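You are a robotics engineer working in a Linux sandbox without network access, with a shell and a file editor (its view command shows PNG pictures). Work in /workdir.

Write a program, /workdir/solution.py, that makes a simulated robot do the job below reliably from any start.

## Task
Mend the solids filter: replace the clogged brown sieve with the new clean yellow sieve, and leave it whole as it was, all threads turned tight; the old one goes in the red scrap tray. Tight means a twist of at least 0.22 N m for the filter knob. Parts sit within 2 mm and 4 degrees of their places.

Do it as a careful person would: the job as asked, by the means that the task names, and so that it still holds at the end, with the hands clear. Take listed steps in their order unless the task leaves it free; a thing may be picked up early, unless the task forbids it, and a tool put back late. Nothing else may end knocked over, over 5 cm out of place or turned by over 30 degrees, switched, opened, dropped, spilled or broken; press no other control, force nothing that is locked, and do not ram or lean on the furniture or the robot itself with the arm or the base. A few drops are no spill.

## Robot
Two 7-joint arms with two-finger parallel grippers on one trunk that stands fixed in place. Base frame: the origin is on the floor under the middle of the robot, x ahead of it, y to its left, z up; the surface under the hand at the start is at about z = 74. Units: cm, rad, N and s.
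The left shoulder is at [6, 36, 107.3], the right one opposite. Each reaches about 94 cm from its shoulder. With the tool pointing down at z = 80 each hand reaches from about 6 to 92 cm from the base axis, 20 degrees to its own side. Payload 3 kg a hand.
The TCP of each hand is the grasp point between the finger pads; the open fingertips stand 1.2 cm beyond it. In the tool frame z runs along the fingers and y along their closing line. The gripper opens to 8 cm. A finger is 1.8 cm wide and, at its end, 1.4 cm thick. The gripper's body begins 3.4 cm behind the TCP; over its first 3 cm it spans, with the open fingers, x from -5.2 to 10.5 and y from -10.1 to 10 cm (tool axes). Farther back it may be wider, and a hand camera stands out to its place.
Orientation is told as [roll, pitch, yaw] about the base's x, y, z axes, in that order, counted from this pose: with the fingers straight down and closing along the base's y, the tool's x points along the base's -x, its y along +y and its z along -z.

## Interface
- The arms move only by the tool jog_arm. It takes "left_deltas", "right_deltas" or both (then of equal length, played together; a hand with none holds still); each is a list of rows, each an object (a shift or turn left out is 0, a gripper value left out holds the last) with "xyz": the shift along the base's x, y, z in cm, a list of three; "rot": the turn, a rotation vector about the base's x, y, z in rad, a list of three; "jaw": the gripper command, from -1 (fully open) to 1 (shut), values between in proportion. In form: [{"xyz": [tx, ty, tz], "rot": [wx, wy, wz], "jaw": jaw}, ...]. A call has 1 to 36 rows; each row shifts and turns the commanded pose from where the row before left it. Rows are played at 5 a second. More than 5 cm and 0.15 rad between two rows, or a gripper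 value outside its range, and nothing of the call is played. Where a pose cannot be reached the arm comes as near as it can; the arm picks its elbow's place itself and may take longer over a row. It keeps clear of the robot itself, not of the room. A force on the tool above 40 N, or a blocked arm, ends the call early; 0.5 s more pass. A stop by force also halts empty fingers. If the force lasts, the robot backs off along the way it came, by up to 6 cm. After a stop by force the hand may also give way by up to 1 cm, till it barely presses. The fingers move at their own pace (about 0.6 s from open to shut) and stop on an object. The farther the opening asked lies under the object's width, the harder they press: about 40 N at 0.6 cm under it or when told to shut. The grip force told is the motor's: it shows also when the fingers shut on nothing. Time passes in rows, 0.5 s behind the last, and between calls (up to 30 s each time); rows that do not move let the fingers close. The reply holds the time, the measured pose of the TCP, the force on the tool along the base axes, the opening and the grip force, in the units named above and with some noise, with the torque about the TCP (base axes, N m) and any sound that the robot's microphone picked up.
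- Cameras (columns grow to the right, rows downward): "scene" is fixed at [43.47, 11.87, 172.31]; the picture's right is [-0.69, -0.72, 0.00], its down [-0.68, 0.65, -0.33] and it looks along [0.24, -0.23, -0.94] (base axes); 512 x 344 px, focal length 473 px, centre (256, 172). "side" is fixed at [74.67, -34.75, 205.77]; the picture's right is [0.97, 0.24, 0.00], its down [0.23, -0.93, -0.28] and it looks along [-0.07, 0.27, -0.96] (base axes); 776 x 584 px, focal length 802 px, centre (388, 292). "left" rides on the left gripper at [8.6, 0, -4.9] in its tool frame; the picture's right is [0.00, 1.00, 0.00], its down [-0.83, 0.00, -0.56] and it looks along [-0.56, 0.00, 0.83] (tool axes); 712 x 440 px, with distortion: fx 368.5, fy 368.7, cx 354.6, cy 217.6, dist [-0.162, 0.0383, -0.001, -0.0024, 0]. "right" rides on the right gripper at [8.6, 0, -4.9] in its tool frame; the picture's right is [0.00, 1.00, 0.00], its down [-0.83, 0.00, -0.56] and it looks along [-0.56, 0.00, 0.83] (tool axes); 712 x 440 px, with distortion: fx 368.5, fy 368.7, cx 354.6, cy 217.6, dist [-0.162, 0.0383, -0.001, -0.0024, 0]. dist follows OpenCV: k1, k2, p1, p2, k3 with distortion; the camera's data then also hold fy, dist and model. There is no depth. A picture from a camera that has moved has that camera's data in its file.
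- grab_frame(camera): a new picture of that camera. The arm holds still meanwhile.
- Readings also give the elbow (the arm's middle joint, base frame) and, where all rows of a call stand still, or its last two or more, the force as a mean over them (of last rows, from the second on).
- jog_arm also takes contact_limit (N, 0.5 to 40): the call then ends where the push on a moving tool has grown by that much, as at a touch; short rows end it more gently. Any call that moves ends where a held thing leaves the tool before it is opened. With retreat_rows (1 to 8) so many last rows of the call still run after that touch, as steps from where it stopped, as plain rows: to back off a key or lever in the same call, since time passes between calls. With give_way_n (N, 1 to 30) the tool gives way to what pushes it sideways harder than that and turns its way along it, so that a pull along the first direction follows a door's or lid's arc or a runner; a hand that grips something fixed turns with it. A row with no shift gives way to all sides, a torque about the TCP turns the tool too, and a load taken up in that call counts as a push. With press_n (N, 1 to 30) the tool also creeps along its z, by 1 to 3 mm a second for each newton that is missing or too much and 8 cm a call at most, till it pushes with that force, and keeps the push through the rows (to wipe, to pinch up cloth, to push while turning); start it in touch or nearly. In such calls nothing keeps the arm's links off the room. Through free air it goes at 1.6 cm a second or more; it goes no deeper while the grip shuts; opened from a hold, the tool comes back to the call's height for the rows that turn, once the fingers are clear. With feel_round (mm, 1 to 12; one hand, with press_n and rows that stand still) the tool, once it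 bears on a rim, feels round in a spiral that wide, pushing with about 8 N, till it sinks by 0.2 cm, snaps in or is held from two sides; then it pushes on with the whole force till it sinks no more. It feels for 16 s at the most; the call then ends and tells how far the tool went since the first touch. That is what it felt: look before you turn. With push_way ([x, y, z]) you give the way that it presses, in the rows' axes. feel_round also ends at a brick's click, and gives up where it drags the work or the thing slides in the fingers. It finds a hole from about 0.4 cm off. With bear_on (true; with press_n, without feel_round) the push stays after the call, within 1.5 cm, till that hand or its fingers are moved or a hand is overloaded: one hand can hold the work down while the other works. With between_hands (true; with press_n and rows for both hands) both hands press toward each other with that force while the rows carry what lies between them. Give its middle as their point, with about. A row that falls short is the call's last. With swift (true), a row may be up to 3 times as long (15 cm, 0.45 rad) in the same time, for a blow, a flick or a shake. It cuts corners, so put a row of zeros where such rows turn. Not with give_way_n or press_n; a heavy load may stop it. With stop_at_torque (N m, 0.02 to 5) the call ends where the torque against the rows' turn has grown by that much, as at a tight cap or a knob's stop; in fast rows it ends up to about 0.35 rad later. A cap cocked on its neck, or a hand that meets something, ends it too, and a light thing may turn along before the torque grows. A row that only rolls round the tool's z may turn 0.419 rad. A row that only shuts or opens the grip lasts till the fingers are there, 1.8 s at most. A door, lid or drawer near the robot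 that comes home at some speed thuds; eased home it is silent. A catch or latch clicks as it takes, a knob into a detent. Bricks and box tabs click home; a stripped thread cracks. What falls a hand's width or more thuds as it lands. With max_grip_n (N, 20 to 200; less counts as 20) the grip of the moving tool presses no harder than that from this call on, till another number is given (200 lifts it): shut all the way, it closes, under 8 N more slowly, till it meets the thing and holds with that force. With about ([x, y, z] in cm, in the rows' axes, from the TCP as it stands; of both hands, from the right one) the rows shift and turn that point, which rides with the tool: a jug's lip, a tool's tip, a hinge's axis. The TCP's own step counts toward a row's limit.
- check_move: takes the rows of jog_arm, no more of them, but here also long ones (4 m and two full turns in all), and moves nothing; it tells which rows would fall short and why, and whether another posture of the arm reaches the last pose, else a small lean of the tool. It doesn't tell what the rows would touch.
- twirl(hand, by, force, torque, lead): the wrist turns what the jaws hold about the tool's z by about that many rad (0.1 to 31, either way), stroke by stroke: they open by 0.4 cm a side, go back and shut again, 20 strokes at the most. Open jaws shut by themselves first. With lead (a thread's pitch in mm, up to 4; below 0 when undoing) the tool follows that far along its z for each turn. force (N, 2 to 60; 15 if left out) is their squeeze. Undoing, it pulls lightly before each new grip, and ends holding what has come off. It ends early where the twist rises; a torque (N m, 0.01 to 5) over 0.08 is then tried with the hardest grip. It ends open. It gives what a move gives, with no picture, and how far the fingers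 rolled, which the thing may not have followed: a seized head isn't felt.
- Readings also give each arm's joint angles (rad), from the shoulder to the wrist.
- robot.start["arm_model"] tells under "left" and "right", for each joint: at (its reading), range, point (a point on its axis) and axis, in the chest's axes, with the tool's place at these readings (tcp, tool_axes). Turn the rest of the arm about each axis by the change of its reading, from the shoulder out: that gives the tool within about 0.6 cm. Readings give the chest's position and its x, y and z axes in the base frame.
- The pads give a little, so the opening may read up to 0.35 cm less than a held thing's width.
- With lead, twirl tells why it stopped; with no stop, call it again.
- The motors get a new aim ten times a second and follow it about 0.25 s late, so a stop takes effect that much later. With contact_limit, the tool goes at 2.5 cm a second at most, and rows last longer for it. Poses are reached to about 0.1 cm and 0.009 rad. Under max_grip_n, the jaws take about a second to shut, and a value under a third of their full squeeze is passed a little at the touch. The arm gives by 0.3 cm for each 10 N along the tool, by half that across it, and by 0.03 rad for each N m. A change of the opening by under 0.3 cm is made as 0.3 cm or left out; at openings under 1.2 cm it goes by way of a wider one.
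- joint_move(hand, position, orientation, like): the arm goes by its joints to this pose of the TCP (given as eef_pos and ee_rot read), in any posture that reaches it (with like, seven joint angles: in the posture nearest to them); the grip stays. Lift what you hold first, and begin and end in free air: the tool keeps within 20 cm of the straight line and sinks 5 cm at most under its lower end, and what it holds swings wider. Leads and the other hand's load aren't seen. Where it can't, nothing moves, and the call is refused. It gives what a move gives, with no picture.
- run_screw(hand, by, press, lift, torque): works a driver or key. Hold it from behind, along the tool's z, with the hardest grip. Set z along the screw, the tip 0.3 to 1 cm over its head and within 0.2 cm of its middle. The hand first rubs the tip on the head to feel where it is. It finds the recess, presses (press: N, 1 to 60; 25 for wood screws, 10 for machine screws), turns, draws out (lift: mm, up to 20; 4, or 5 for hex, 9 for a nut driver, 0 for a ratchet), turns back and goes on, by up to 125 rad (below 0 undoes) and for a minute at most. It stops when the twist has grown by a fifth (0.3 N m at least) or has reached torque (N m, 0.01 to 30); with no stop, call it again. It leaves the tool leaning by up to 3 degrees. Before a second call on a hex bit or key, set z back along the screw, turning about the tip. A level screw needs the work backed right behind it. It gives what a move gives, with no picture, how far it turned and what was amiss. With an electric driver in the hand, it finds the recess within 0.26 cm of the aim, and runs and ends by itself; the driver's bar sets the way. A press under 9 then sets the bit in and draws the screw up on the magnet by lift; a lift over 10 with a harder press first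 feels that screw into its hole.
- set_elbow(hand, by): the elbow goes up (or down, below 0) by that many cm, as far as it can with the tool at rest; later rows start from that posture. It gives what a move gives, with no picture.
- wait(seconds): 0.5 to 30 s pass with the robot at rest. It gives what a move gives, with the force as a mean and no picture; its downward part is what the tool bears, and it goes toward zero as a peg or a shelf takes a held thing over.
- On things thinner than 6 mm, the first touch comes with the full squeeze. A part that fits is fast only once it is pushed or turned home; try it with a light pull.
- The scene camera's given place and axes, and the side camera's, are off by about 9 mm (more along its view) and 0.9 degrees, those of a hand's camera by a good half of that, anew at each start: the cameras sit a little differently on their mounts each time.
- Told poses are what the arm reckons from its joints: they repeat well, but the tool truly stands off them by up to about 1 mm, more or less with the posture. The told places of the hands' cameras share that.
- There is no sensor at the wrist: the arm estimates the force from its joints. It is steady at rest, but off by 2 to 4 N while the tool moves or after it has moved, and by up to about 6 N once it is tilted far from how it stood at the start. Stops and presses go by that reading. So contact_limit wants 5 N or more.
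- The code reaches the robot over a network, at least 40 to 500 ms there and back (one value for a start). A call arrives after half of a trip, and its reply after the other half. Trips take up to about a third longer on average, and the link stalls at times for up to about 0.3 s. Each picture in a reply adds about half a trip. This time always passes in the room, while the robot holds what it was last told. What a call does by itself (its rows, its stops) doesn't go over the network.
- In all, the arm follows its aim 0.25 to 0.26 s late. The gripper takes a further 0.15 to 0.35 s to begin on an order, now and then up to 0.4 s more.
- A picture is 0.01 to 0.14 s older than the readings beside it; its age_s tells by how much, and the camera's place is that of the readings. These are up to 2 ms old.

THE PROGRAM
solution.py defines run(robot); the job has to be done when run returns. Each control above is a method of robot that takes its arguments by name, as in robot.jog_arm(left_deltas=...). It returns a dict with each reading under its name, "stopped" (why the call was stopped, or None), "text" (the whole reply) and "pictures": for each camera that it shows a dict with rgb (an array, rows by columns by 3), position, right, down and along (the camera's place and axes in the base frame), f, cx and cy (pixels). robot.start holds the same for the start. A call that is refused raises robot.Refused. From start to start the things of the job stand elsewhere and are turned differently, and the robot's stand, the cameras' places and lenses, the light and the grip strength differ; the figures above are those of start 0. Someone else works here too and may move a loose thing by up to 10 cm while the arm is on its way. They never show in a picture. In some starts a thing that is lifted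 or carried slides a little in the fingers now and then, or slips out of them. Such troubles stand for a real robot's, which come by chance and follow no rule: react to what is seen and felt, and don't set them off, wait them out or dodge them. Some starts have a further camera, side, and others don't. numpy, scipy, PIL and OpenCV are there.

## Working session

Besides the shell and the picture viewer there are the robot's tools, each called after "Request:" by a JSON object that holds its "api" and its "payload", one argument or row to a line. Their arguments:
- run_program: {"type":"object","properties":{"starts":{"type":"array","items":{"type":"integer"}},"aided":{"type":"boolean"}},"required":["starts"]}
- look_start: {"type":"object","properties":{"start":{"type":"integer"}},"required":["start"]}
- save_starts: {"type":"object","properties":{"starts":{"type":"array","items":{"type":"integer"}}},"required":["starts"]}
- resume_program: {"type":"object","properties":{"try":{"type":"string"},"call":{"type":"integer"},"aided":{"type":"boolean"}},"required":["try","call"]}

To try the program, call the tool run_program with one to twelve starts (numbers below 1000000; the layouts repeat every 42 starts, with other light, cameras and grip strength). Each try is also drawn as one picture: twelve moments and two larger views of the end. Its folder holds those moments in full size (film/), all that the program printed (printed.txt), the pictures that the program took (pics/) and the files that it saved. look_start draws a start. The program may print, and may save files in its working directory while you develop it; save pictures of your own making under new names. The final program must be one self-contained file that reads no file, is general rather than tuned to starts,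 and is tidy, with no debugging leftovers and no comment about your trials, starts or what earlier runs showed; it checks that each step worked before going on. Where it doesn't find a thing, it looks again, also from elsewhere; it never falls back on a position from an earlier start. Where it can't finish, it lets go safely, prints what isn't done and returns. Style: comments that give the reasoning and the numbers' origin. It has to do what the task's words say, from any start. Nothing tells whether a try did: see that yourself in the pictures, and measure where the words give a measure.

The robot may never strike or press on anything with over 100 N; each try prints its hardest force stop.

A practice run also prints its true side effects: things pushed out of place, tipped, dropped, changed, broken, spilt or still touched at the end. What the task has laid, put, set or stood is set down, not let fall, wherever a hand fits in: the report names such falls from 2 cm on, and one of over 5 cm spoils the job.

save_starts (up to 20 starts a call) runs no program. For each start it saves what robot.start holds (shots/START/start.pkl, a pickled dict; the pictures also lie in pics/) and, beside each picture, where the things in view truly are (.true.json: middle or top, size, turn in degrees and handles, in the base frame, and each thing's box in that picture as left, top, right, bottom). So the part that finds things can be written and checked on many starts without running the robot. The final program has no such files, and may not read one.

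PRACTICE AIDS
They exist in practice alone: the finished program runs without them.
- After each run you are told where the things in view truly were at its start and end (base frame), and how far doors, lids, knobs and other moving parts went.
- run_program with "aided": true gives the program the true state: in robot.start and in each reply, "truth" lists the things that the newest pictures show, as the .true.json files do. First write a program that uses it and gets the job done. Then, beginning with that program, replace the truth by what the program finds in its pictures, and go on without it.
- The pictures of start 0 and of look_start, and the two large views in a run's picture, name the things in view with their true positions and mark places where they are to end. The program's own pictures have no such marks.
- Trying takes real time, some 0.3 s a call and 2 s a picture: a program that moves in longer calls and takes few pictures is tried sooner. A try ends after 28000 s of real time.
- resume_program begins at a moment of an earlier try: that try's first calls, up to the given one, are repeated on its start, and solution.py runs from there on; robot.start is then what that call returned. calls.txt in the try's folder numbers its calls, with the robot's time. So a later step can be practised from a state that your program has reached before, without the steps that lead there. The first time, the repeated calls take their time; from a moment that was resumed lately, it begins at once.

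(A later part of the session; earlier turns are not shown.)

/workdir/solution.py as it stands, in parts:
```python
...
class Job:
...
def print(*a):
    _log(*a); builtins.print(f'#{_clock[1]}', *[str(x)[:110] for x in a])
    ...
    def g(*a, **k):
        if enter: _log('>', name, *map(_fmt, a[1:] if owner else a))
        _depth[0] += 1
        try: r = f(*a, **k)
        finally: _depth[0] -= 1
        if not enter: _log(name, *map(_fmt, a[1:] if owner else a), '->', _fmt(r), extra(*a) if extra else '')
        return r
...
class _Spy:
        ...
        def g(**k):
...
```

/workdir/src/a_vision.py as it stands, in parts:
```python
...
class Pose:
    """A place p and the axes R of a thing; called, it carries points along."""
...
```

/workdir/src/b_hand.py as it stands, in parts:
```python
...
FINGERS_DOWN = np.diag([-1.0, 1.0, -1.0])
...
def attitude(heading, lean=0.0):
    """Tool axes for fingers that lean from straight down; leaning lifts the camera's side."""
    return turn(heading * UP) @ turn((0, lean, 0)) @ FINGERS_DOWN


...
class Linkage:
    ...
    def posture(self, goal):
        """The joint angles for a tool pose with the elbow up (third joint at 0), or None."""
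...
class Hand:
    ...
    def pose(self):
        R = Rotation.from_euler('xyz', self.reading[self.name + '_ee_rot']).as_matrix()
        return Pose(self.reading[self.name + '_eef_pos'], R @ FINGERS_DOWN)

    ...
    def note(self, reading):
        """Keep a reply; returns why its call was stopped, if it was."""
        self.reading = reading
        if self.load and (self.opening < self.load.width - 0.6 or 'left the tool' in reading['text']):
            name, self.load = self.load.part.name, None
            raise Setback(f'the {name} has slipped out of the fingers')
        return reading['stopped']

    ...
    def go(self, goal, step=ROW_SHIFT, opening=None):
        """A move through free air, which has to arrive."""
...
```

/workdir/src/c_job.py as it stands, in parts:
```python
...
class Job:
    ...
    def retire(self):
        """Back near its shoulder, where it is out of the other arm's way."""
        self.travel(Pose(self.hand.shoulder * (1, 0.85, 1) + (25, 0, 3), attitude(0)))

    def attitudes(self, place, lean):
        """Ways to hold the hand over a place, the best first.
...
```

Request:
{"api": "run_program", "payload": {
  "starts": [1,2,3,4,6,22,14,37,101,105,109,113],
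  "aided": true
}}

```text
start 1: the program ran to its end; ended at 415 s after 267 calls; force stops 0; side effects: pressed on passage with the arm or base; picture: runs/023_start1/film.png
truly, at the start (base frame, cm): clean yellow sieve middle [52.9, 14.7, 77.4], turned 58.0 degrees; blue baffle middle [63.1, -1.5, 83.1], turned -90.0 degrees; clear filter lid middle [63.1, -1.5, 84.5], turned -90.0 degrees; filter knob middle [63.1, -1.5, 87.0], turned -90.0 degrees; clogged brown sieve middle [63.1, -1.5, 79.8], turned -90.0 degrees; filter scrap top [60.6, -25.0, 75.4], turned -90.0 degrees; red scrap tray middle [60.6, -25.0, 76.5], turned -90.0 degrees; solids filter bowl middle [63.1, -1.5, 81.2], turned -90.0 degrees
truly, at the end (base frame, cm): clean yellow sieve middle [52.9, 14.7, 77.4], turned 58.0 degrees; blue baffle middle [41.0, 22.5, 74.9], turned -90.0 degrees; clear filter lid middle [41.1, 10.5, 75.6], turned -93.0 degrees; filter knob middle [41.1, -1.4, 74.8], turned -56.0 degrees; clogged brown sieve middle [60.6, -25.1, 77.8], turned -128.0 degrees; filter scrap top [60.6, -25.0, 75.4], turned -90.0 degrees; red scrap tray middle [60.6, -25.0, 76.5], turned -90.0 degrees; solids filter bowl middle [63.0, -1.5, 81.2], turned -90.0 degrees
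#159 Setback: the right hand was stopped on its way: stopped in row 12 (right hand): the arm was blocked (forearm o
#210 Setback: the right hand was stopped on its way: stopped in row 8 (right hand): the arm was blocked (forearm on
#254 Setback: the right hand was stopped on its way: stopped in row 9 (right hand): the arm was blocked (forearm on
#255 Setback: the right hand was stopped on its way: stopped in row 2 (right hand): the arm was blocked (forearm on
#256 Setback: the right hand was stopped on its way: stopped in row 2 (right hand): the arm was blocked (forearm on
#257 Setback: the right hand was stopped on its way: stopped in row 2 (right hand): the arm was blocked (forearm on
#258 Setback: the right hand was stopped on its way: stopped in row 2 (right hand): the arm was blocked (forearm on
#259 Setback: the right hand was stopped on its way: stopped in row 2 (right hand): the arm was blocked (forearm on
#260 Setback: the right hand was stopped on its way: stopped in row 2 (right hand): the arm was blocked (forearm on
#261 Setback: the right hand was stopped on its way: stopped in row 2 (right hand): the arm was blocked (forearm on
#262 Setback: the right hand was stopped on its way: stopped in row 2 (right hand): the arm was blocked (forearm on
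#263 Setback: the right hand was stopped on its way: stopped in row 2 (right hand): the arm was blocked (forearm on
#264 Setback: the right hand was stopped on its way: stopped in row 2 (right hand): the arm was blocked (forearm on
#265 Setback: the right hand was stopped on its way: stopped in row 2 (right hand): the arm was blocked (forearm on
#266 Setback: the right hand was stopped on its way: stopped in row 2 (right hand): the arm was blocked (forearm on
#267 While leaving: the right hand was stopped on its way: stopped in row 2 (right hand): the arm was blocked (fore
#267 Not done: the yellow sieve is not fitted; the baffle is not fitted; the lid is not fitted; the knob is not fit
#267 real s 490 sim s 415.1

start 2: the program ran to its end; ended at 683 s after 338 calls; force stops 0; side effects: none; picture: runs/023_start2/film.png
truly, at the start (base frame, cm): clean yellow sieve middle [75.7, 30.2, 77.4], turned -90.0 degrees; blue baffle middle [78.1, -1.5, 83.1], turned -90.0 degrees; clear filter lid middle [78.1, -1.5, 84.5], turned -90.0 degrees; filter knob middle [78.1, -1.5, 87.0], turned -90.0 degrees; clogged brown sieve middle [78.1, -1.5, 79.8], turned -90.0 degrees; filter scrap top [75.6, -25.0, 75.4], turned -90.0 degrees; red scrap tray middle [75.6, -25.0, 76.5], turned -90.0 degrees; solids filter bowl middle [78.1, -1.5, 81.2], turned -90.0 degrees; work board middle [81.1, -1.5, 74.8], turned -90.0 degrees
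truly, at the end (base frame, cm): clean yellow sieve middle [78.2, -1.5, 79.8], turned -115.0 degrees; blue baffle middle [78.1, -1.5, 83.1], turned -91.0 degrees; clear filter lid middle [78.1, -1.5, 84.5], turned -91.0 degrees; filter knob middle [78.1, -1.5, 87.0], turned -180.0 degrees; clogged brown sieve middle [75.6, -25.0, 77.8], turned -106.0 degrees; filter scrap top [75.6, -25.0, 75.4], turned -90.0 degrees
#338 The filter is mended.
#338 real s 894 sim s 682.8

start 3: the program ran to its end; ended at 642 s after 338 calls; force stops 0; side effects: none; picture: runs/023_start3/film.png
truly, at the start (base frame, cm): clean yellow sieve middle [74.3, 4.9, 77.4], turned -147.0 degrees; blue baffle middle [78.1, -11.5, 83.1], turned -90.0 degrees; clear filter lid middle [78.1, -11.5, 84.5], turned -90.0 degrees; filter knob middle [78.1, -11.5, 87.0], turned -90.0 degrees; clogged brown sieve middle [78.1, -11.5, 79.8], turned -90.0 degrees; filter scrap top [75.6, -35.0, 75.4], turned -90.0 degrees; red scrap tray middle [75.6, -35.0, 76.5], turned -90.0 degrees
truly, at the end (base frame, cm): clean yellow sieve middle [78.1, -11.5, 79.8], turned -156.0 degrees; blue baffle middle [78.1, -11.5, 83.1], turned -90.0 degrees; clear filter lid middle [78.1, -11.5, 84.5], turned -89.0 degrees; filter knob middle [78.1, -11.5, 87.0], turned 54.0 degrees; clogged brown sieve middle [75.6, -35.1, 77.8], turned -107.0 degrees; filter scrap top [75.6, -35.0, 75.4], turned -90.0 degrees; waiting room door middle [-0.1, 58.2, 104.2], turned to 0.0 degrees (shut 0.0, open 100.0)
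truly, parts that move: waiting room door turns from 0 (shut) to 100 (open) degrees: 0 at the start, 0 to 0 on the way, 0 at the end
#338 The filter is mended.
#338 real s 884 sim s 642.2

start 4: the program ran to its end; ended at 717 s after 345 calls; force stops 0; side effects: none; picture: runs/023_start4/film.png
truly, at the start (base frame, cm): clean yellow sieve middle [85.0, 27.1, 77.4], turned -125.0 degrees; blue baffle middle [78.1, 3.5, 83.1], turned -90.0 degrees; clear filter lid middle [78.1, 3.5, 84.5], turned -90.0 degrees; filter knob middle [78.1, 3.5, 87.0], turned -90.0 degrees; clogged brown sieve middle [78.1, 3.5, 79.8], turned -90.0 degrees; filter scrap top [75.6, -20.0, 75.4], turned -90.0 degrees; red scrap tray middle [75.6, -20.0, 76.5], turned -90.0 degrees
truly, at the end (base frame, cm): clean yellow sieve middle [78.1, 3.5, 79.8], turned -144.0 degrees; blue baffle middle [78.1, 3.5, 83.1], turned -98.0 degrees; clear filter lid middle [78.2, 3.5, 84.5], turned -94.0 degrees; filter knob middle [78.1, 3.5, 87.0], turned -88.0 degrees; clogged brown sieve middle [75.6, -20.0, 77.8], turned -114.0 degrees; filter scrap top [75.6, -20.0, 75.4], turned -90.0 degrees
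#223 Setback: the yellow sieve has slipped out of the fingers.
#345 The filter is mended.
#345 real s 928 sim s 717.0

start 6: the program ran to its end; ended at 683 s after 359 calls; force stops 0; side effects: none; picture: runs/023_start6/film.png
truly, at the start (base frame, cm): clean yellow sieve middle [52.8, 19.6, 77.4], turned 125.0 degrees; blue baffle middle [63.1, 3.5, 83.1], turned -90.0 degrees; clear filter lid middle [63.1, 3.5, 84.5], turned -90.0 degrees; filter knob middle [63.1, 3.5, 87.0], turned -90.0 degrees; clogged brown sieve middle [63.1, 3.5, 79.8], turned -90.0 degrees; filter scrap top [60.6, -20.0, 75.4], turned -90.0 degrees; red scrap tray middle [60.6, -20.0, 76.5], turned -90.0 degrees; solids filter bowl middle [63.1, 3.5, 81.2], turned -90.0 degrees; work board middle [66.1, 3.5, 74.8], turned -90.0 degrees; leaflet middle [93.1, 3.5, 87.3], turned -90.0 degrees
truly, at the end (base frame, cm): clean yellow sieve middle [63.1, 3.4, 79.8], turned 98.0 degrees; blue baffle middle [63.1, 3.5, 83.1], turned -92.0 degrees; clear filter lid middle [63.1, 3.5, 84.5], turned -90.0 degrees; filter knob middle [63.1, 3.5, 87.0], turned 46.0 degrees; clogged brown sieve middle [60.6, -20.1, 77.8], turned -124.0 degrees; filter scrap top [60.6, -20.0, 75.4], turned -90.0 degrees
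#359 The filter is mended.
#359 real s 942 sim s 682.7

start 22: the program ran to its end; ended at 731 s after 355 calls; force stops 0; side effects: none; picture: runs/023_start22/film.png
truly, at the start (base frame, cm): clean yellow sieve middle [74.7, 12.3, 77.4], turned -175.0 degrees; blue baffle middle [73.1, -11.5, 83.1], turned -90.0 degrees; clear filter lid middle [73.1, -11.5, 84.5], turned -90.0 degrees; filter knob middle [73.1, -11.5, 87.0], turned -90.0 degrees; clogged brown sieve middle [73.1, -11.5, 79.8], turned -90.0 degrees; filter scrap top [70.6, -35.0, 75.4], turned -90.0 degrees; red scrap tray middle [70.6, -35.0, 76.5], turned -90.0 degrees
truly, at the end (base frame, cm): clean yellow sieve middle [73.1, -11.6, 79.8], turned 152.0 degrees; blue baffle middle [73.1, -11.6, 83.1], turned -91.0 degrees; clear filter lid middle [73.1, -11.6, 84.5], turned -92.0 degrees; filter knob middle [73.1, -11.5, 87.0], turned -91.0 degrees; clogged brown sieve middle [70.7, -35.0, 77.8], turned -116.0 degrees; filter scrap top [70.6, -35.0, 75.4], turned -90.0 degrees
#355 The filter is mended.
#355 real s 961 sim s 730.9

start 14: the program ran to its end; ended at 721 s after 354 calls; force stops 0; side effects: none; picture: runs/023_start14/film.png
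truly, at the start (base frame, cm): clean yellow sieve middle [66.9, 19.0, 77.4], turned -11.0 degrees; blue baffle middle [78.1, -1.5, 83.1], turned -90.0 degrees; clear filter lid middle [78.1, -1.5, 84.5], turned -90.0 degrees; filter knob middle [78.1, -1.5, 87.0], turned -90.0 degrees; clogged brown sieve middle [78.1, -1.5, 79.8], turned -90.0 degrees; filter scrap top [75.6, -25.0, 75.4], turned -90.0 degrees; red scrap tray middle [75.6, -25.0, 76.5], turned -90.0 degrees; solids filter bowl middle [78.1, -1.5, 81.2], turned -90.0 degrees
truly, at the end (base frame, cm): clean yellow sieve middle [78.1, -1.5, 79.8], turned -30.0 degrees; blue baffle middle [78.1, -1.5, 83.1], turned -91.0 degrees; clear filter lid middle [78.1, -1.5, 84.5], turned -92.0 degrees; filter knob middle [78.1, -1.5, 87.0], turned -178.0 degrees; clogged brown sieve middle [75.6, -25.0, 77.8], turned -106.0 degrees; filter scrap top [75.6, -25.0, 75.4], turned -90.0 degrees
#354 The filter is mended.
#354 real s 909 sim s 720.7

start 37: the program ran to its end; ended at 674 s after 376 calls; force stops 0; side effects: none; picture: runs/023_start37/film.png
truly, at the start (base frame, cm): clean yellow sieve middle [80.1, 19.2, 77.4], turned -21.0 degrees; blue baffle middle [78.1, -6.5, 83.1], turned -90.0 degrees; clear filter lid middle [78.1, -6.5, 84.5], turned -90.0 degrees; filter knob middle [78.1, -6.5, 87.0], turned -90.0 degrees; clogged brown sieve middle [78.1, -6.5, 79.8], turned -90.0 degrees; filter scrap top [75.6, -30.0, 75.4], turned -90.0 degrees
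truly, at the end (base frame, cm): clean yellow sieve middle [78.1, -6.5, 79.8], turned -54.0 degrees; blue baffle middle [78.1, -6.5, 83.1], turned -91.0 degrees; clear filter lid middle [78.2, -6.5, 84.5], turned -91.0 degrees; filter knob middle [78.1, -6.5, 87.0], turned 2.0 degrees; clogged brown sieve middle [75.7, -30.0, 77.8], turned -107.0 degrees; filter scrap top [75.6, -30.0, 75.4], turned -90.0 degrees
#220 Setback: the yellow sieve has slipped out of the fingers.
#376 The filter is mended.
#376 real s 944 sim s 673.8

start 101: the program ran to its end; ended at 743 s after 368 calls; force stops 0; side effects: none; picture: runs/023_start101/film.png
truly, at the start (base frame, cm): clean yellow sieve middle [67.4, 20.2, 77.4], turned 141.0 degrees; blue baffle middle [68.1, -11.5, 83.1], turned -90.0 degrees; clear filter lid middle [68.1, -11.5, 84.5], turned -90.0 degrees; filter knob middle [68.1, -11.5, 87.0], turned -90.0 degrees; clogged brown sieve middle [68.1, -11.5, 79.8], turned -90.0 degrees; filter scrap top [65.6, -35.0, 75.4], turned -90.0 degrees; red scrap tray middle [65.6, -35.0, 76.5], turned -90.0 degrees; solids filter bowl middle [68.1, -11.5, 81.2], turned -90.0 degrees; work board middle [71.1, -11.5, 74.8], turned -90.0 degrees
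truly, at the end (base frame, cm): clean yellow sieve middle [68.2, -11.5, 79.8], turned 117.0 degrees; blue baffle middle [68.2, -11.5, 83.1], turned -91.0 degrees; clear filter lid middle [68.1, -11.5, 84.5], turned -91.0 degrees; filter knob middle [68.1, -11.5, 87.0], turned -89.0 degrees; clogged brown sieve middle [65.7, -35.0, 77.8], turned -126.0 degrees; filter scrap top [65.6, -35.0, 75.4], turned -90.0 degrees
#368 The filter is mended.
#368 real s 963 sim s 743.1

start 105: the program ran to its end; ended at 717 s after 402 calls; force stops 0; side effects: none; picture: runs/023_start105/film.png
truly, at the start (base frame, cm): clean yellow sieve middle [68.1, 12.8, 77.4], turned -112.0 degrees; blue baffle middle [68.1, -11.5, 83.1], turned -90.0 degrees; clear filter lid middle [68.1, -11.5, 84.5], turned -90.0 degrees; filter knob middle [68.1, -11.5, 87.0], turned -90.0 degrees; clogged brown sieve middle [68.1, -11.5, 79.8], turned -90.0 degrees; filter scrap top [65.6, -35.0, 75.4], turned -90.0 degrees; red scrap tray middle [65.6, -35.0, 76.5], turned -90.0 degrees; solids filter bowl middle [68.1, -11.5, 81.2], turned -90.0 degrees; work board middle [71.1, -11.5, 74.8], turned -90.0 degrees
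truly, at the end (base frame, cm): clean yellow sieve middle [68.1, -11.5, 79.8], turned -135.0 degrees; blue baffle middle [68.1, -11.5, 83.1], turned -91.0 degrees; clear filter lid middle [68.2, -11.5, 84.5], turned -86.0 degrees; filter knob middle [68.1, -11.5, 87.0], turned -138.0 degrees; clogged brown sieve middle [65.7, -35.1, 77.8], turned -142.0 degrees; filter scrap top [65.6, -35.0, 75.4], turned -90.0 degrees
#175 Setback: the brown sieve has slipped out of the fingers.
#402 The filter is mended.
#402 real s 970 sim s 717.3

start 109: the program ran to its end; ended at 652 s after 350 calls; force stops 0; side effects: none; picture: runs/023_start109/film.png
truly, at the start (base frame, cm): clean yellow sieve middle [79.0, 28.9, 77.4], turned 175.0 degrees; blue baffle middle [78.1, 3.5, 83.1], turned -90.0 degrees; clear filter lid middle [78.1, 3.5, 84.5], turned -90.0 degrees; filter knob middle [78.1, 3.5, 87.0], turned -90.0 degrees; clogged brown sieve middle [78.1, 3.5, 79.8], turned -90.0 degrees; filter scrap top [75.6, -20.0, 75.4], turned -90.0 degrees; red scrap tray middle [75.6, -20.0, 76.5], turned -90.0 degrees; solids filter bowl middle [78.1, 3.5, 81.2], turned -90.0 degrees; work board middle [81.1, 3.5, 74.8], turned -90.0 degrees
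truly, at the end (base frame, cm): clean yellow sieve middle [78.1, 3.5, 79.8], turned 155.0 degrees; blue baffle middle [78.1, 3.5, 83.1], turned -85.0 degrees; clear filter lid middle [78.1, 3.5, 84.5], turned -90.0 degrees; filter knob middle [78.1, 3.5, 87.0], turned -118.0 degrees; clogged brown sieve middle [75.6, -20.0, 77.8], turned -115.0 degrees; filter scrap top [75.6, -20.0, 75.4], turned -90.0 degrees
#350 The filter is mended.
#350 real s 844 sim s 652.4

start 113: the program ran to its end; ended at 655 s after 336 calls; force stops 0; side effects: none; picture: runs/023_start113/film.png
truly, at the start (base frame, cm): clean yellow sieve middle [63.1, 11.5, 77.4], turned 81.0 degrees; blue baffle middle [73.1, -6.5, 83.1], turned -90.0 degrees; clear filter lid middle [73.1, -6.5, 84.5], turned -90.0 degrees; filter knob middle [73.1, -6.5, 87.0], turned -90.0 degrees; clogged brown sieve middle [73.1, -6.5, 79.8], turned -90.0 degrees; filter scrap top [70.6, -30.0, 75.4], turned -90.0 degrees; red scrap tray middle [70.6, -30.0, 76.5], turned -90.0 degrees; solids filter bowl middle [73.1, -6.5, 81.2], turned -90.0 degrees
truly, at the end (base frame, cm): clean yellow sieve middle [73.1, -6.5, 79.8], turned 64.0 degrees; blue baffle middle [73.1, -6.5, 83.1], turned -90.0 degrees; clear filter lid middle [73.1, -6.5, 84.5], turned -89.0 degrees; filter knob middle [73.1, -6.5, 87.0], turned -43.0 degrees; clogged brown sieve middle [70.7, -30.1, 77.8], turned -108.0 degrees; filter scrap top [70.6, -30.0, 75.4], turned -90.0 degrees
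#336 The filter is mended.
#336 real s 912 sim s 654.8
```

```bash
cd /workdir; grep -n "POSTURE\|leant\|Setback\| > [a-z_]* " runs/023_start1/log.txt | sed -n 1,75p | cut -c1-200; for d in runs/023_*; do echo $d $(grep -c POSTURE $d/log.txt) $(grep -c leant $d/log.txt); done
```

```text
21:  30.2 #25   > take_off_rod knob
22:  30.2 #25    > sight_filter 0.00
29:  41.4 #31    > unscrew 86.14
70: 174.9 #104  > take_off_rod lid
71: 174.9 #104   > sight_filter 0.00
96: 209.9 #130  > take_off_rod baffle
97: 209.9 #130   > sight_filter 0.00
121: 248.7 #156  > locate scrap tray
122: 253.8 #159   !! jog_arm ['the right forearm leant on something, up to 13 N', 'stopped in row 12 (right hand): the arm was blocked (forearm on something outside); the commanded pose is now the mea
123: 253.8 #159   POSTURE right [-1.18, 0.548, 1.443, 2.236, -0.686, 0.955, 0.677] [20.2, -48.91, 133.71] [57.39, -25.2, 96.01]
124: 253.8 #159  Setback: the right hand was stopped on its way: stopped in row 12 (right hand): the arm was blocked (forearm on something outside); the commanded pose is now the measured one.
127: 253.8 #159   > locate brown sieve 0.58
128: 258.6 #161    !! jog_arm ['the right forearm leant on something, up to 12 N']
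129: 258.6 #161    POSTURE right [-0.792, 0.555, 1.403, 2.258, -1.208, 1.304, -0.754] [24.3, -43.0, 133.41] [53.78, -18.22, 94.28]
130: 259.7 #162    POSTURE right [-0.668, 0.648, 1.251, 2.258, -1.318, 1.278, -0.668] [27.4, -42.89, 131.01] [53.65, -18.0, 88.84]
135: 263.9 #166    POSTURE right [-0.944, 0.499, 1.653, 2.211, -1.07, 1.401, -0.852] [21.2, -43.0, 135.4] [52.79, -16.28, 101.86]
145: 277.9 #178    POSTURE right [-1.258, 0.719, 2.231, 2.623, -1.016, 1.543, -0.667] [17.41, -50.22, 134.41] [35.24, -15.36, 101.86]
151: 284.5 #184  > take_loose brown sieve
152: 284.5 #184   > locate brown sieve 0.58
172: 317.2 #210     !! jog_arm ['the right forearm leant on something, up to 36 N', 'stopped in row 8 (right hand): the arm was blocked (forearm on something outside); the commanded pose is now the me
173: 317.2 #210     POSTURE right [-1.473, 0.634, 2.119, 2.428, -0.925, 1.353, -0.25] [14.5, -50.49, 135.3] [46.26, -19.94, 104.82]
174: 317.2 #210  Setback: the right hand was stopped on its way: stopped in row 8 (right hand): the arm was blocked (forearm on something outside); the commanded pose is now the measured one.
177: 320.4 #212   !! jog_arm ['the right forearm leant on something, up to 5 N']
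180: 322.7 #215  > locate scrap tray
181: 329.5 #218   POSTURE right [-1.11, 0.351, 1.339, 2.258, -0.452, 0.853, 0.529] [18.8, -43.81, 136.3] [57.41, -25.32, 95.98]
184: 330.7 #220  > take_off_rod brown sieve
185: 330.7 #220   > sight_filter 0.58
198: 365.0 #239   POSTURE right [-0.553, 0.637, 0.927, 2.142, -1.375, 1.087, -0.77] [28.91, -42.41, 129.69] [60.6, -24.91, 84.69]
204: 372.8 #244     POSTURE right [-0.501, 0.735, 0.866, 2.112, -1.461, 1.091, -0.707] [31.1, -42.48, 127.2] [60.5, -24.73, 80.57]
206: 375.2 #246    POSTURE right [-0.548, 0.637, 0.923, 2.145, -1.374, 1.087, -0.768] [28.9, -42.3, 129.78] [60.45, -24.82, 84.59]
210: 375.2 #246   > locate brown sieve 0.58
216: 386.0 #254   !! jog_arm ['the right forearm leant on something, up to 47 N', 'stopped in row 9 (right hand): the arm was blocked (forearm on something outside); the commanded pose is now the meas
217: 386.0 #254   POSTURE right [-1.593, 0.572, 2.087, 2.513, -0.929, 1.19, -0.164] [12.9, -49.78, 136.11] [46.56, -22.86, 100.76]
218: 386.0 #254  Setback: the right hand was stopped on its way: stopped in row 9 (right hand): the arm was blocked (forearm on something outside); the commanded pose is now the measured one.
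221: 386.0 #254   > locate yellow sieve 0.58
223: 388.1 #255     !! jog_arm ['the right forearm leant on something, up to 51 N', 'stopped in row 2 (right hand): the arm was blocked (forearm on something outside); the commanded pose is now the me
224: 388.1 #255  Setback: the right hand was stopped on its way: stopped in row 2 (right hand): the arm was blocked (forearm on something outside); the commanded pose is now the measured one.
227: 388.1 #255   > locate yellow sieve 0.58
229: 390.0 #256     !! jog_arm ['the right forearm leant on something, up to 43 N', 'stopped in row 2 (right hand): the arm was blocked (forearm on something outside); the commanded pose is now the me
230: 390.0 #256  Setback: the right hand was stopped on its way: stopped in row 2 (right hand): the arm was blocked (forearm on something outside); the commanded pose is now the measured one.
233: 390.0 #256   > locate yellow sieve 0.58
235: 391.9 #257     !! jog_arm ['the right forearm leant on something, up to 71 N', 'stopped in row 2 (right hand): the arm was blocked (forearm on something outside); the commanded pose is now the me
236: 391.9 #257     POSTURE right [-1.81, 0.538, 2.292, 2.571, -0.817, 1.143, -0.112] [9.29, -48.6, 137.19] [44.6, -23.27, 101.67]
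237: 391.9 #257  Setback: the right hand was stopped on its way: stopped in row 2 (right hand): the arm was blocked (forearm on something outside); the commanded pose is now the measured one.
240: 391.9 #257   > locate yellow sieve 0.58
242: 393.8 #258     !! jog_arm ['the right forearm leant on something, up to 46 N', 'stopped in row 2 (right hand): the arm was blocked (forearm on something outside); the commanded pose is now the me
243: 393.8 #258  Setback: the right hand was stopped on its way: stopped in row 2 (right hand): the arm was blocked (forearm on something outside); the commanded pose is now the measured one.
246: 393.8 #258   > locate yellow sieve 0.58
248: 395.7 #259     !! jog_arm ['the right forearm leant on something, up to 53 N', 'stopped in row 2 (right hand): the arm was blocked (forearm on something outside); the commanded pose is now the me
249: 395.7 #259     POSTURE right [-1.953, 0.565, 2.421, 2.615, -0.749, 1.129, -0.051] [6.68, -48.91, 137.29] [43.09, -23.9, 102.55]
250: 395.7 #259  Setback: the right hand was stopped on its way: stopped in row 2 (right hand): the arm was blocked (forearm on something outside); the commanded pose is now the measured one.
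253: 395.7 #259   > locate yellow sieve 0.58
255: 397.5 #260     !! jog_arm ['the right forearm leant on something, up to 43 N', 'stopped in row 2 (right hand): the arm was blocked (forearm on something outside); the commanded pose is now the me
256: 397.5 #260  Setback: the right hand was stopped on its way: stopped in row 2 (right hand): the arm was blocked (forearm on something outside); the commanded pose is now the measured one.
259: 397.5 #260   > locate yellow sieve 0.58
261: 400.3 #261     !! jog_arm ['the right forearm leant on something, up to 119 N', 'stopped in row 2 (right hand): the arm was blocked (forearm on something outside); the commanded pose is now the m
262: 400.3 #261  Setback: the right hand was stopped on its way: stopped in row 2 (right hand): the arm was blocked (forearm on something outside); the commanded pose is now the measured one.
265: 400.3 #261   > locate yellow sieve 0.58
267: 402.1 #262     !! jog_arm ['the right forearm leant on something, up to 51 N', 'stopped in row 2 (right hand): the arm was blocked (forearm on something outside); the commanded pose is now the me
268: 402.1 #262  Setback: the right hand was stopped on its way: stopped in row 2 (right hand): the arm was blocked (forearm on something outside); the commanded pose is now the measured one.
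271: 402.1 #262   > locate yellow sieve 0.58
273: 404.2 #263     !! jog_arm ['the right forearm leant on something, up to 49 N', 'stopped in row 2 (right hand): the arm was blocked (forearm on something outside); the commanded pose is now the me
274: 404.2 #263     POSTURE right [-2.157, 0.604, 2.601, 2.672, -0.628, 1.121, 0.016] [2.81, -48.42, 137.29] [40.85, -24.94, 103.33]
275: 404.2 #263  Setback: the right hand was stopped on its way: stopped in row 2 (right hand): the arm was blocked (forearm on something outside); the commanded pose is now the measured one.
278: 404.2 #263   > locate yellow sieve 0.58
280: 407.6 #264     !! jog_arm ['the right forearm leant on something, up to 191 N', 'stopped in row 2 (right hand): the arm was blocked (forearm on something outside); the commanded pose is now the m
281: 407.6 #264  Setback: the right hand was stopped on its way: stopped in row 2 (right hand): the arm was blocked (forearm on something outside); the commanded pose is now the measured one.
284: 407.6 #264   > locate yellow sieve 0.58
286: 410.4 #265     !! jog_arm ['the right forearm leant on something, up to 61 N', 'stopped in row 2 (right hand): the arm was blocked (forearm on something outside); the commanded pose is now the me
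287: 410.4 #265  Setback: the right hand was stopped on its way: stopped in row 2 (right hand): the arm was blocked (forearm on something outside); the commanded pose is now the measured one.
290: 410.4 #265   > locate yellow sieve 0.58
292: 413.2 #266     !! jog_arm ['the right forearm leant on something, up to 64 N', 'stopped in row 2 (right hand): the arm was blocked (forearm on something outside); the commanded pose is now the me
293: 413.2 #266     POSTURE right [-2.309, 0.67, 2.733, 2.731, -0.539, 1.145, 0.124] [-0.78, -48.31, 136.79] [38.38, -26.3, 103.8]
294: 413.2 #266  Setback: the right hand was stopped on its way: stopped in row 2 (right hand): the arm was blocked (forearm on something outside); the commanded pose is now the measured one.
298: 415.1 #267    !! jog_arm ['the right forearm leant on something, up to 56 N', 'stopped in row 2 (right hand): the arm was blocked (forearm on something outside); the commanded pose is now the mea
runs/023_start1 15 18
runs/023_start101 1 0
runs/023_start105 1 0
runs/023_start109 1 0
runs/023_start113 0 0
runs/023_start14 0 0
runs/023_start2 0 0
runs/023_start22 0 0
runs/023_start3 1 0
runs/023_start37 0 0
runs/023_start4 1 0
runs/023_start6 0 0
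```

```bash
cd /workdir && cat > src/d_exp.py <<'E'

def run(robot):
    np.set_printoptions(precision=2, suppress=True, linewidth=200)
    J = Job(robot); h = J.hand = J.hands[1]
    def sh(t):
        r = h.reading; print(t, r['clock'], h.pose.p, r['right_ee_rot'], np.array(r['right_joint angles']), r['right_elbow'], r['stopped'] or '', [l for l in r['text'].split('\n') if not l.startswith(('clock', 'left', 'right_', 'chest', 'right joints'))])
    def jm(g):
        try: h.note(robot.joint_move(hand='right', position=g.p.tolist(), orientation=Rotation.from_matrix(g.R @ FINGERS_DOWN).as_euler('xyz').tolist(), like=h.arm.posture(g).tolist())); sh('jm'); print('   want', h.arm.posture(g))
        except robot.Refused as e: print('refused', e)
    J.hand = J.hands[0]; J.retire(); J.hand = h
    F = Pose((63.1, -1.5, 94.3), attitude(0))
    h.go(F); sh('jog')
    for p in ((41, -1.5), (41, 10.5), (41, 22.5)):
        h.go(Pose((*p, 95), attitude(0))); sh('jog'); h.go(Pose((*p, 78), attitude(0))); sh(' down'); h.go(Pose((*p, 95), attitude(0))); h.go(F); sh(' back')
    h.note(robot.set_elbow(hand='right', by=20)); sh('elbow')
    jm(F)
    for p in ((41, -1.5), (41, 22.5), (57, -25), (41, -13)):
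        jm(Pose((*p, 95), attitude(0)))
    jm(Pose((60.6, -25, 95), J.attitudes(np.array([60.6, -25, 75]), .58)[0]))
    jm(Pose(h.shoulder * (1, 0.85, 1) + (25, 0, 3), attitude(0)))
    jm(F)
    jm(Pose((63.1, -1.5, 89.5), attitude(0)))
    jm(Pose((63.1, -10, 89.5), attitude(0)))
    jm(Pose((63.1, 8, 89.5), attitude(0)))
E
cat src/a_vision.py src/b_hand.py src/c_job.py src/d_exp.py > solution.py
```

```text
(no output)
```

Request:
{"api": "run_program", "payload": {
  "starts": [1],
  "aided": true
}}

```text
start 1: the program ran to its end; ended at 53 s after 26 calls; force stops 0; side effects: none; picture: runs/024_start1/film.png
truly, at the start (base frame, cm): clean yellow sieve middle [52.9, 14.7, 77.4], turned 58.0 degrees; blue baffle middle [63.1, -1.5, 83.1], turned -90.0 degrees; clear filter lid middle [63.1, -1.5, 84.5], turned -90.0 degrees; filter knob middle [63.1, -1.5, 87.0], turned -90.0 degrees; clogged brown sieve middle [63.1, -1.5, 79.8], turned -90.0 degrees; filter scrap top [60.6, -25.0, 75.4], turned -90.0 degrees; red scrap tray middle [60.6, -25.0, 76.5], turned -90.0 degrees; solids filter bowl middle [63.1, -1.5, 81.2], turned -90.0 degrees
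truly, at the end (base frame, cm): clean yellow sieve middle [52.9, 14.7, 77.4], turned 58.0 degrees; blue baffle middle [63.1, -1.5, 83.1], turned -90.0 degrees; clear filter lid middle [63.1, -1.5, 84.5], turned -90.0 degrees; filter knob middle [63.1, -1.5, 87.0], turned -90.0 degrees; clogged brown sieve middle [63.1, -1.5, 79.8], turned -90.0 degrees; filter scrap top [60.6, -25.0, 75.4], turned -90.0 degrees; solids filter bowl middle [63.1, -1.5, 81.2], turned -90.0 degrees; work board middle [66.1, -1.5, 74.8], turned -90.0 degrees; leaflet middle [93.1, -1.5, 87.3], turned -90.0 degrees; red scrap tray middle [60.6, -25.0, 76.5], turned -90.0 degrees
  0.29  2.07 -0.35  0.5   1.17] [24.81, -19.81, 128.49]  []
 back 20.4 [63.13 -1.43 94.35] [-0.002, 0.001, 0.0] [ 0.3   0.51  0.28  1.71 -0.17  0.95  0.65] [26.71, -27.12, 131.0]  []
jog 23.8 [40.92 22.5  94.93] [-0.002, 0.004, -0.004] [ 0.24  0.83  1.03  1.6  -0.76  1.16  1.45] [29.71, -22.79, 125.5]  []
 down 25.3 [41.01 22.53 78.07] [0.004, -0.005, 0.0] [ 0.36  1.07  0.83  1.58 -0.94  0.93  1.53] [32.31, -19.71, 117.71]  []
 back 29.1 [62.96 -1.44 94.25] [0.005, 0.003, 0.0] [-0.28  0.79  1.03  1.68 -0.74  1.11  0.97] [32.5, -36.32, 126.39]  []
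elbow 30.9 [63.   -1.4  94.28] [0.005, 0.002, 0.0] [ 0.28  0.51  0.31  1.72 -0.18  0.94  0.65] [26.78, -27.51, 131.0]  ['right hand out of reach, approached as far as the arm can: row 1']
jm 32.3 [63.07 -1.48 94.32] [-0.004, 0.005, -0.002] [ 0.54  0.49  0.01  1.71 -0.01  0.94  0.55] [25.08, -24.61, 131.21]  []
   want [ 0.54  0.49 -0.    1.72 -0.    0.93  0.54]
jm 34.3 [40.97 -1.51 95.01] [0.0, -0.004, -0.002] [ 0.67  0.01  0.11  2.4  -0.01  0.73  0.79] [12.1, -29.99, 138.8]  []
   want [ 0.78  0.01 -0.    2.4   0.    0.73  0.78]
refused it found no way there; nothing moved
jm 37.0 [ 56.98 -24.95  95.06] [0.0, -0.002, -0.002] [ 0.2   0.09  0.01  2.3  -0.    0.75  0.22] [16.71, -33.71, 138.1]  []
   want [0.21 0.09 0.   2.3  0.   0.75 0.21]
jm 39.3 [ 40.98 -12.97  95.02] [0.0, -0.002, -0.002] [ 0.55 -0.19  0.03  2.63  0.01  0.69  0.58] [7.71, -34.7, 139.88]  []
   want [ 0.58 -0.19 -0.    2.64  0.    0.7   0.58]
jm 42.5 [ 60.64 -25.02  94.97] [-0.002, 0.581, 2.044] [ 0.32  0.19  0.    2.21 -0.82  0.84 -1.13] [19.3, -31.61, 136.8]  []
   want [ 0.32  0.19  0.    2.2  -0.81  0.84 -1.13]
jm 45.4 [ 30.96 -30.66 110.3 ] [0.0, 0.0, -0.002] [ 0.2  -1.02  0.01  2.8   0.01  1.36  0.21] [-16.1, -40.41, 130.9]  []
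   want [ 0.21 -1.02  0.    2.8   0.    1.36  0.21]
jm 48.7 [63.06 -1.45 94.26] [0.0, 0.002, 0.002] [ 0.53  0.49  0.02  1.72 -0.01  0.93  0.55] [25.11, -24.71, 131.3]  []
   want [ 0.54  0.49 -0.    1.72 -0.    0.93  0.54]
jm 49.8 [63.16 -1.5  89.53] [0.002, 0.0, 0.0] [ 0.53  0.56  0.02  1.74 -0.01  0.84  0.55] [26.51, -23.9, 129.6]  []
   want [ 0.54  0.56 -0.    1.74 -0.    0.84  0.54]
jm 51.1 [ 63.13 -10.04  89.52] [0.002, 0.0, 0.0] [0.43 0.46 0.   1.92 0.   0.77 0.42] [25.42, -27.21, 132.11]  []
   want [ 0.43  0.46 -0.    1.92 -0.    0.77  0.43]
jm 52.9 [63.09  8.   89.44] [0.0, 0.002, 0.0] [ 0.65  0.73  0.01  1.46 -0.01  0.96  0.66] [27.6, -19.5, 125.51]  []
   want [ 0.66  0.72 -0.    1.46 -0.    0.96  0.66]
```

```bash
cd /workdir && grep -h POSTURE runs/023_start{101,105,109,3,4}/log.txt | cut -c1-150; for s in 4 109; do grep -n "TRUE blue\|TRUE clear\|seated.*baffle\|close_on baffle\|> tighten\|TRUE solids" runs/023_start$s/log.txt | cut -c1-150; echo; done; grep -A22 "> take_loose baffle" runs/023_start4/log.txt | cut -c1-200
```

```text
   5.4 #1      POSTURE left [0.264, -1.021, -0.042, 2.801, -0.033, 1.354, 0.248] [-15.71, 42.18, 130.89] [31.04, 30.56, 110.2]
   5.6 #1      POSTURE left [0.271, -1.021, -0.047, 2.801, -0.038, 1.356, 0.253] [-15.69, 42.41, 130.9] [31.01, 30.58, 110.24]
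 652.4 #350    POSTURE left [0.325, -1.021, -0.091, 2.796, -0.079, 1.363, 0.297] [-15.21, 43.91, 130.8] [31.06, 30.63, 110.35]
   6.0 #1      POSTURE left [0.274, -1.014, -0.049, 2.793, -0.042, 1.363, 0.257] [-15.48, 42.51, 131.02] [31.05, 30.61, 110.37]
 717.0 #345    POSTURE left [0.335, -1.014, -0.094, 2.794, -0.086, 1.361, 0.304] [-15.0, 44.11, 130.98] [31.13, 30.55, 110.3]
7:  10.6 #5         TRUE blue baffle [78.1, 3.5, 83.1] -90.0 0
8:  10.6 #5         TRUE clear filter lid [78.1, 3.5, 84.5] -90.0 0
11:  10.6 #5         TRUE solids filter bowl [78.1, 3.5, 81.2] -90.0 0
53: 161.0 #86        TRUE blue baffle [78.2, 3.5, 83.1] -89.0 0
54: 161.0 #86        TRUE clear filter lid [78.2, 3.5, 84.5] -89.0 0
80: 196.8 #112       TRUE clear filter lid [56.2, -8.6, 93.3] -89.0 0
83: 200.5 #115       TRUE clear filter lid [56.2, -8.5, 77.6] -89.0 0
92: 216.2 #126       TRUE clear filter lid [56.2, -8.5, 75.6] -89.0 0
95: 216.2 #126   seated view126 baffle -> <[78.2   3.45 82.15] y0.009 t0.000> 
99: 225.8 #132   close_on baffle <[78.13  3.43 82.19] y0.009 t0.000> <[78.13  3.43 84.39] y0.000 t0.000> -> None 
105: 236.1 #139       TRUE blue baffle [56.2, 15.4, 93.8] -90.0 0
108: 240.6 #142       TRUE blue baffle [56.1, 15.5, 76.9] -90.0 0
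117: 259.7 #153      TRUE blue baffle [56.1, 15.5, 74.9] -90.0 0
186: 403.9 #243   close_on baffle <[56.16 15.45 74.05] y-0.003 t0.000> <[56.16 15.45 76.25] y0.000 t0.000> -> None 
191: 411.6 #249        TRUE blue baffle [78.2, 3.5, 89.3] -89.0 0
198: 429.5 #260       TRUE blue baffle [78.1, 3.4, 83.1] -94.0 0
201: 429.5 #260   seated view260 baffle -> <[78.11  3.4  82.2 ] y1.503 t0.000> 
216: 454.0 #279        TRUE clear filter lid [78.1, 3.6, 90.1] -89.0 0
224: 471.0 #290       TRUE blue baffle [78.1, 3.4, 83.1] -97.0 0
225: 471.0 #290       TRUE clear filter lid [78.2, 3.5, 84.5] -93.0 0
226: 471.0 #290       TRUE solids filter bowl [78.2, 3.4, 81.2] -90.0 0
250: 506.4 #318       TRUE blue baffle [78.1, 3.5, 83.1] -97.0 0
252: 506.4 #318       TRUE solids filter bowl [78.2, 3.5, 81.2] -90.0 0
259: 506.4 #318  > tighten
278: 710.8 #343       TRUE blue baffle [78.1, 3.5, 83.1] -98.0 0
279: 710.8 #343       TRUE clear filter lid [78.2, 3.5, 84.5] -94.0 0
281: 710.8 #343       TRUE solids filter bowl [78.1, 3.5, 81.2] -91.0 0

7:   9.3 #5         TRUE blue baffle [78.1, 3.5, 83.1] -90.0 0
8:   9.3 #5         TRUE clear filter lid [78.1, 3.5, 84.5] -90.0 0
11:   9.3 #5         TRUE solids filter bowl [78.1, 3.5, 81.2] -90.0 0
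78: 171.5 #115       TRUE clear filter lid [56.1, -8.5, 93.4] -89.0 1
81: 174.4 #118       TRUE clear filter lid [56.1, -8.5, 77.6] -89.0 0
90: 186.2 #129       TRUE clear filter lid [56.1, -8.6, 75.6] -89.0 0
93: 186.2 #129   seated view129 baffle -> <[78.13  3.43 82.12] y0.006 t0.000> 
97: 194.0 #134   close_on baffle <[78.08  3.42 82.13] y0.006 t0.000> <[78.08  3.42 84.33] y0.000 t0.000> -> None 
103: 203.3 #141       TRUE blue baffle [56.2, 15.4, 93.7] -90.0 0
106: 207.0 #144       TRUE blue baffle [56.1, 15.5, 76.9] -89.0 0
115: 223.6 #155      TRUE blue baffle [56.1, 15.4, 74.9] -89.0 0
184: 351.5 #247   close_on baffle <[56.04 15.42 74.02] y0.010 t0.000> <[56.04 15.42 76.22] y0.000 t0.000> -> None 
189: 358.1 #253        TRUE blue baffle [78.2, 3.4, 89.4] -84.0 0
196: 373.3 #264       TRUE blue baffle [78.1, 3.5, 83.1] -84.0 0
199: 373.3 #264   seated view264 baffle -> <[78.04  3.43 82.14] y0.111 t0.000> 
214: 396.5 #284        TRUE clear filter lid [78.2, 3.4, 90.1] -90.0 0
221: 413.0 #297       TRUE clear filter lid [78.2, 3.5, 84.5] -90.0 0
245: 446.4 #327       TRUE clear filter lid [78.1, 3.6, 84.5] -90.0 0
247: 446.4 #327       TRUE solids filter bowl [78.1, 3.5, 81.2] -89.0 0
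254: 446.4 #327  > tighten
273: 646.8 #348       TRUE blue baffle [78.1, 3.5, 83.1] -85.0 0
274: 646.8 #348       TRUE clear filter lid [78.1, 3.5, 84.5] -90.0 0
276: 646.8 #348       TRUE solids filter bowl [78.1, 3.5, 81.2] -91.0 0

 383.8 #230  > take_loose baffle
 383.8 #230   > locate baffle 0.00
 393.1 #236     search view236 baffle [56.13 15.43 74.02] 12.80 0.40 -> <[56.15 15.44 74.04] y0.002 t0.000> s0.98 
 393.1 #236    find_in view236 baffle [56.13 15.43 73.99] 12.80 -> <[56.16 15.44 74.03] y0.002 t0.000> 
 397.2 #240    search view240 baffle [56.16 15.44 74.02] 1.50 0.40 -> <[56.14 15.45 74.08] y-0.003 t0.000> s0.85 
 397.2 #240   find_in view240 baffle [56.16 15.44 74.03] 1.50 -> <[56.16 15.45 74.05] y-0.003 t0.000> 
 398.8 #241    line_up <[56.16 15.45 79.75] y0.000 t0.000> 0.07 -> None | at [56.17, 15.49, 79.69] [0.0, -0.002, 0.005] F[-0.2, 1.2, 0.7] T[-0.11, 0.17, 0.13] w4.7
 402.0 #242    feel_to 76.25 0.30 7 -> False | at [56.27, 15.45, 76.21] [0.0, -0.002, 0.005] F[-0.7, 0.0, -0.5] T[-0.09, 0.03, 0.14] w4.7
 403.9 #243    shut -> None | at [56.24, 15.45, 76.22] [0.0, -0.002, 0.005] F[-0.2, 0.3, 0.3] T[-0.14, 0.1, 0.09] w2.32
 403.9 #243   close_on baffle <[56.16 15.45 74.05] y-0.003 t0.000> <[56.16 15.45 76.25] y0.000 t0.000> -> None 
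 405.2 #244  > fit_on
 405.2 #244   > thread_on [[-1.   -0.02  0.  ]
 [-0.02  1.    0.  ]
 [ 0.    0.   -1.  ]]
 411.6 #249        TRUE blue baffle [78.2, 3.5, 89.3] -89.0 0
 411.6 #249    see_past_load -> view249 grasp [0.032 0.003 2.211] part <[78.16  3.52 88.48] y0.016 t0.002> up [-0.     0.002] s[0.68, 0.68, 0.68]
 413.3 #250    line_up <[78.12  3.45 90.13] y0.017 t0.002> -> None | at [78.09, 3.42, 90.16] [0.002, 0.004, 0.014] F[0.8, -0.4, 0.4] T[-0.12, 0.03, 0.04] w2.32
 416.9 #251    feel_to 88.83 0.10 6 -> False | at [78.11, 3.43, 88.83] [0.002, 0.004, 0.016] F[0.3, 0.2, 1.3] T[0.05, 0.04, 0.07] w2.32
 421.1 #253   feel_to 84.78 0.35 8 -> False | at [78.1, 3.38, 84.78] [0.004, -0.009, 0.016] F[0.5, 0.2, -0.9] T[-0.03, 0.05, 0.12] w2.29
 423.3 #254   feel_to 84.18 0.10 5 -> True | at [78.1, 3.4, 84.47] [0.004, -0.009, 0.016] F[0.4, -0.5, 1.0] T[-0.11, -0.06, 0.03] w2.29
 426.4 #256   > sight_filter 0.00
 429.5 #260       TRUE blue baffle [78.1, 3.4, 83.1] -94.0 0
 429.5 #260    search view260 open bowl [78.09  3.45 75.02] 0.80 0.02 -> <[78.11  3.45 75.03] y0.000 t0.000> s0.91 
```

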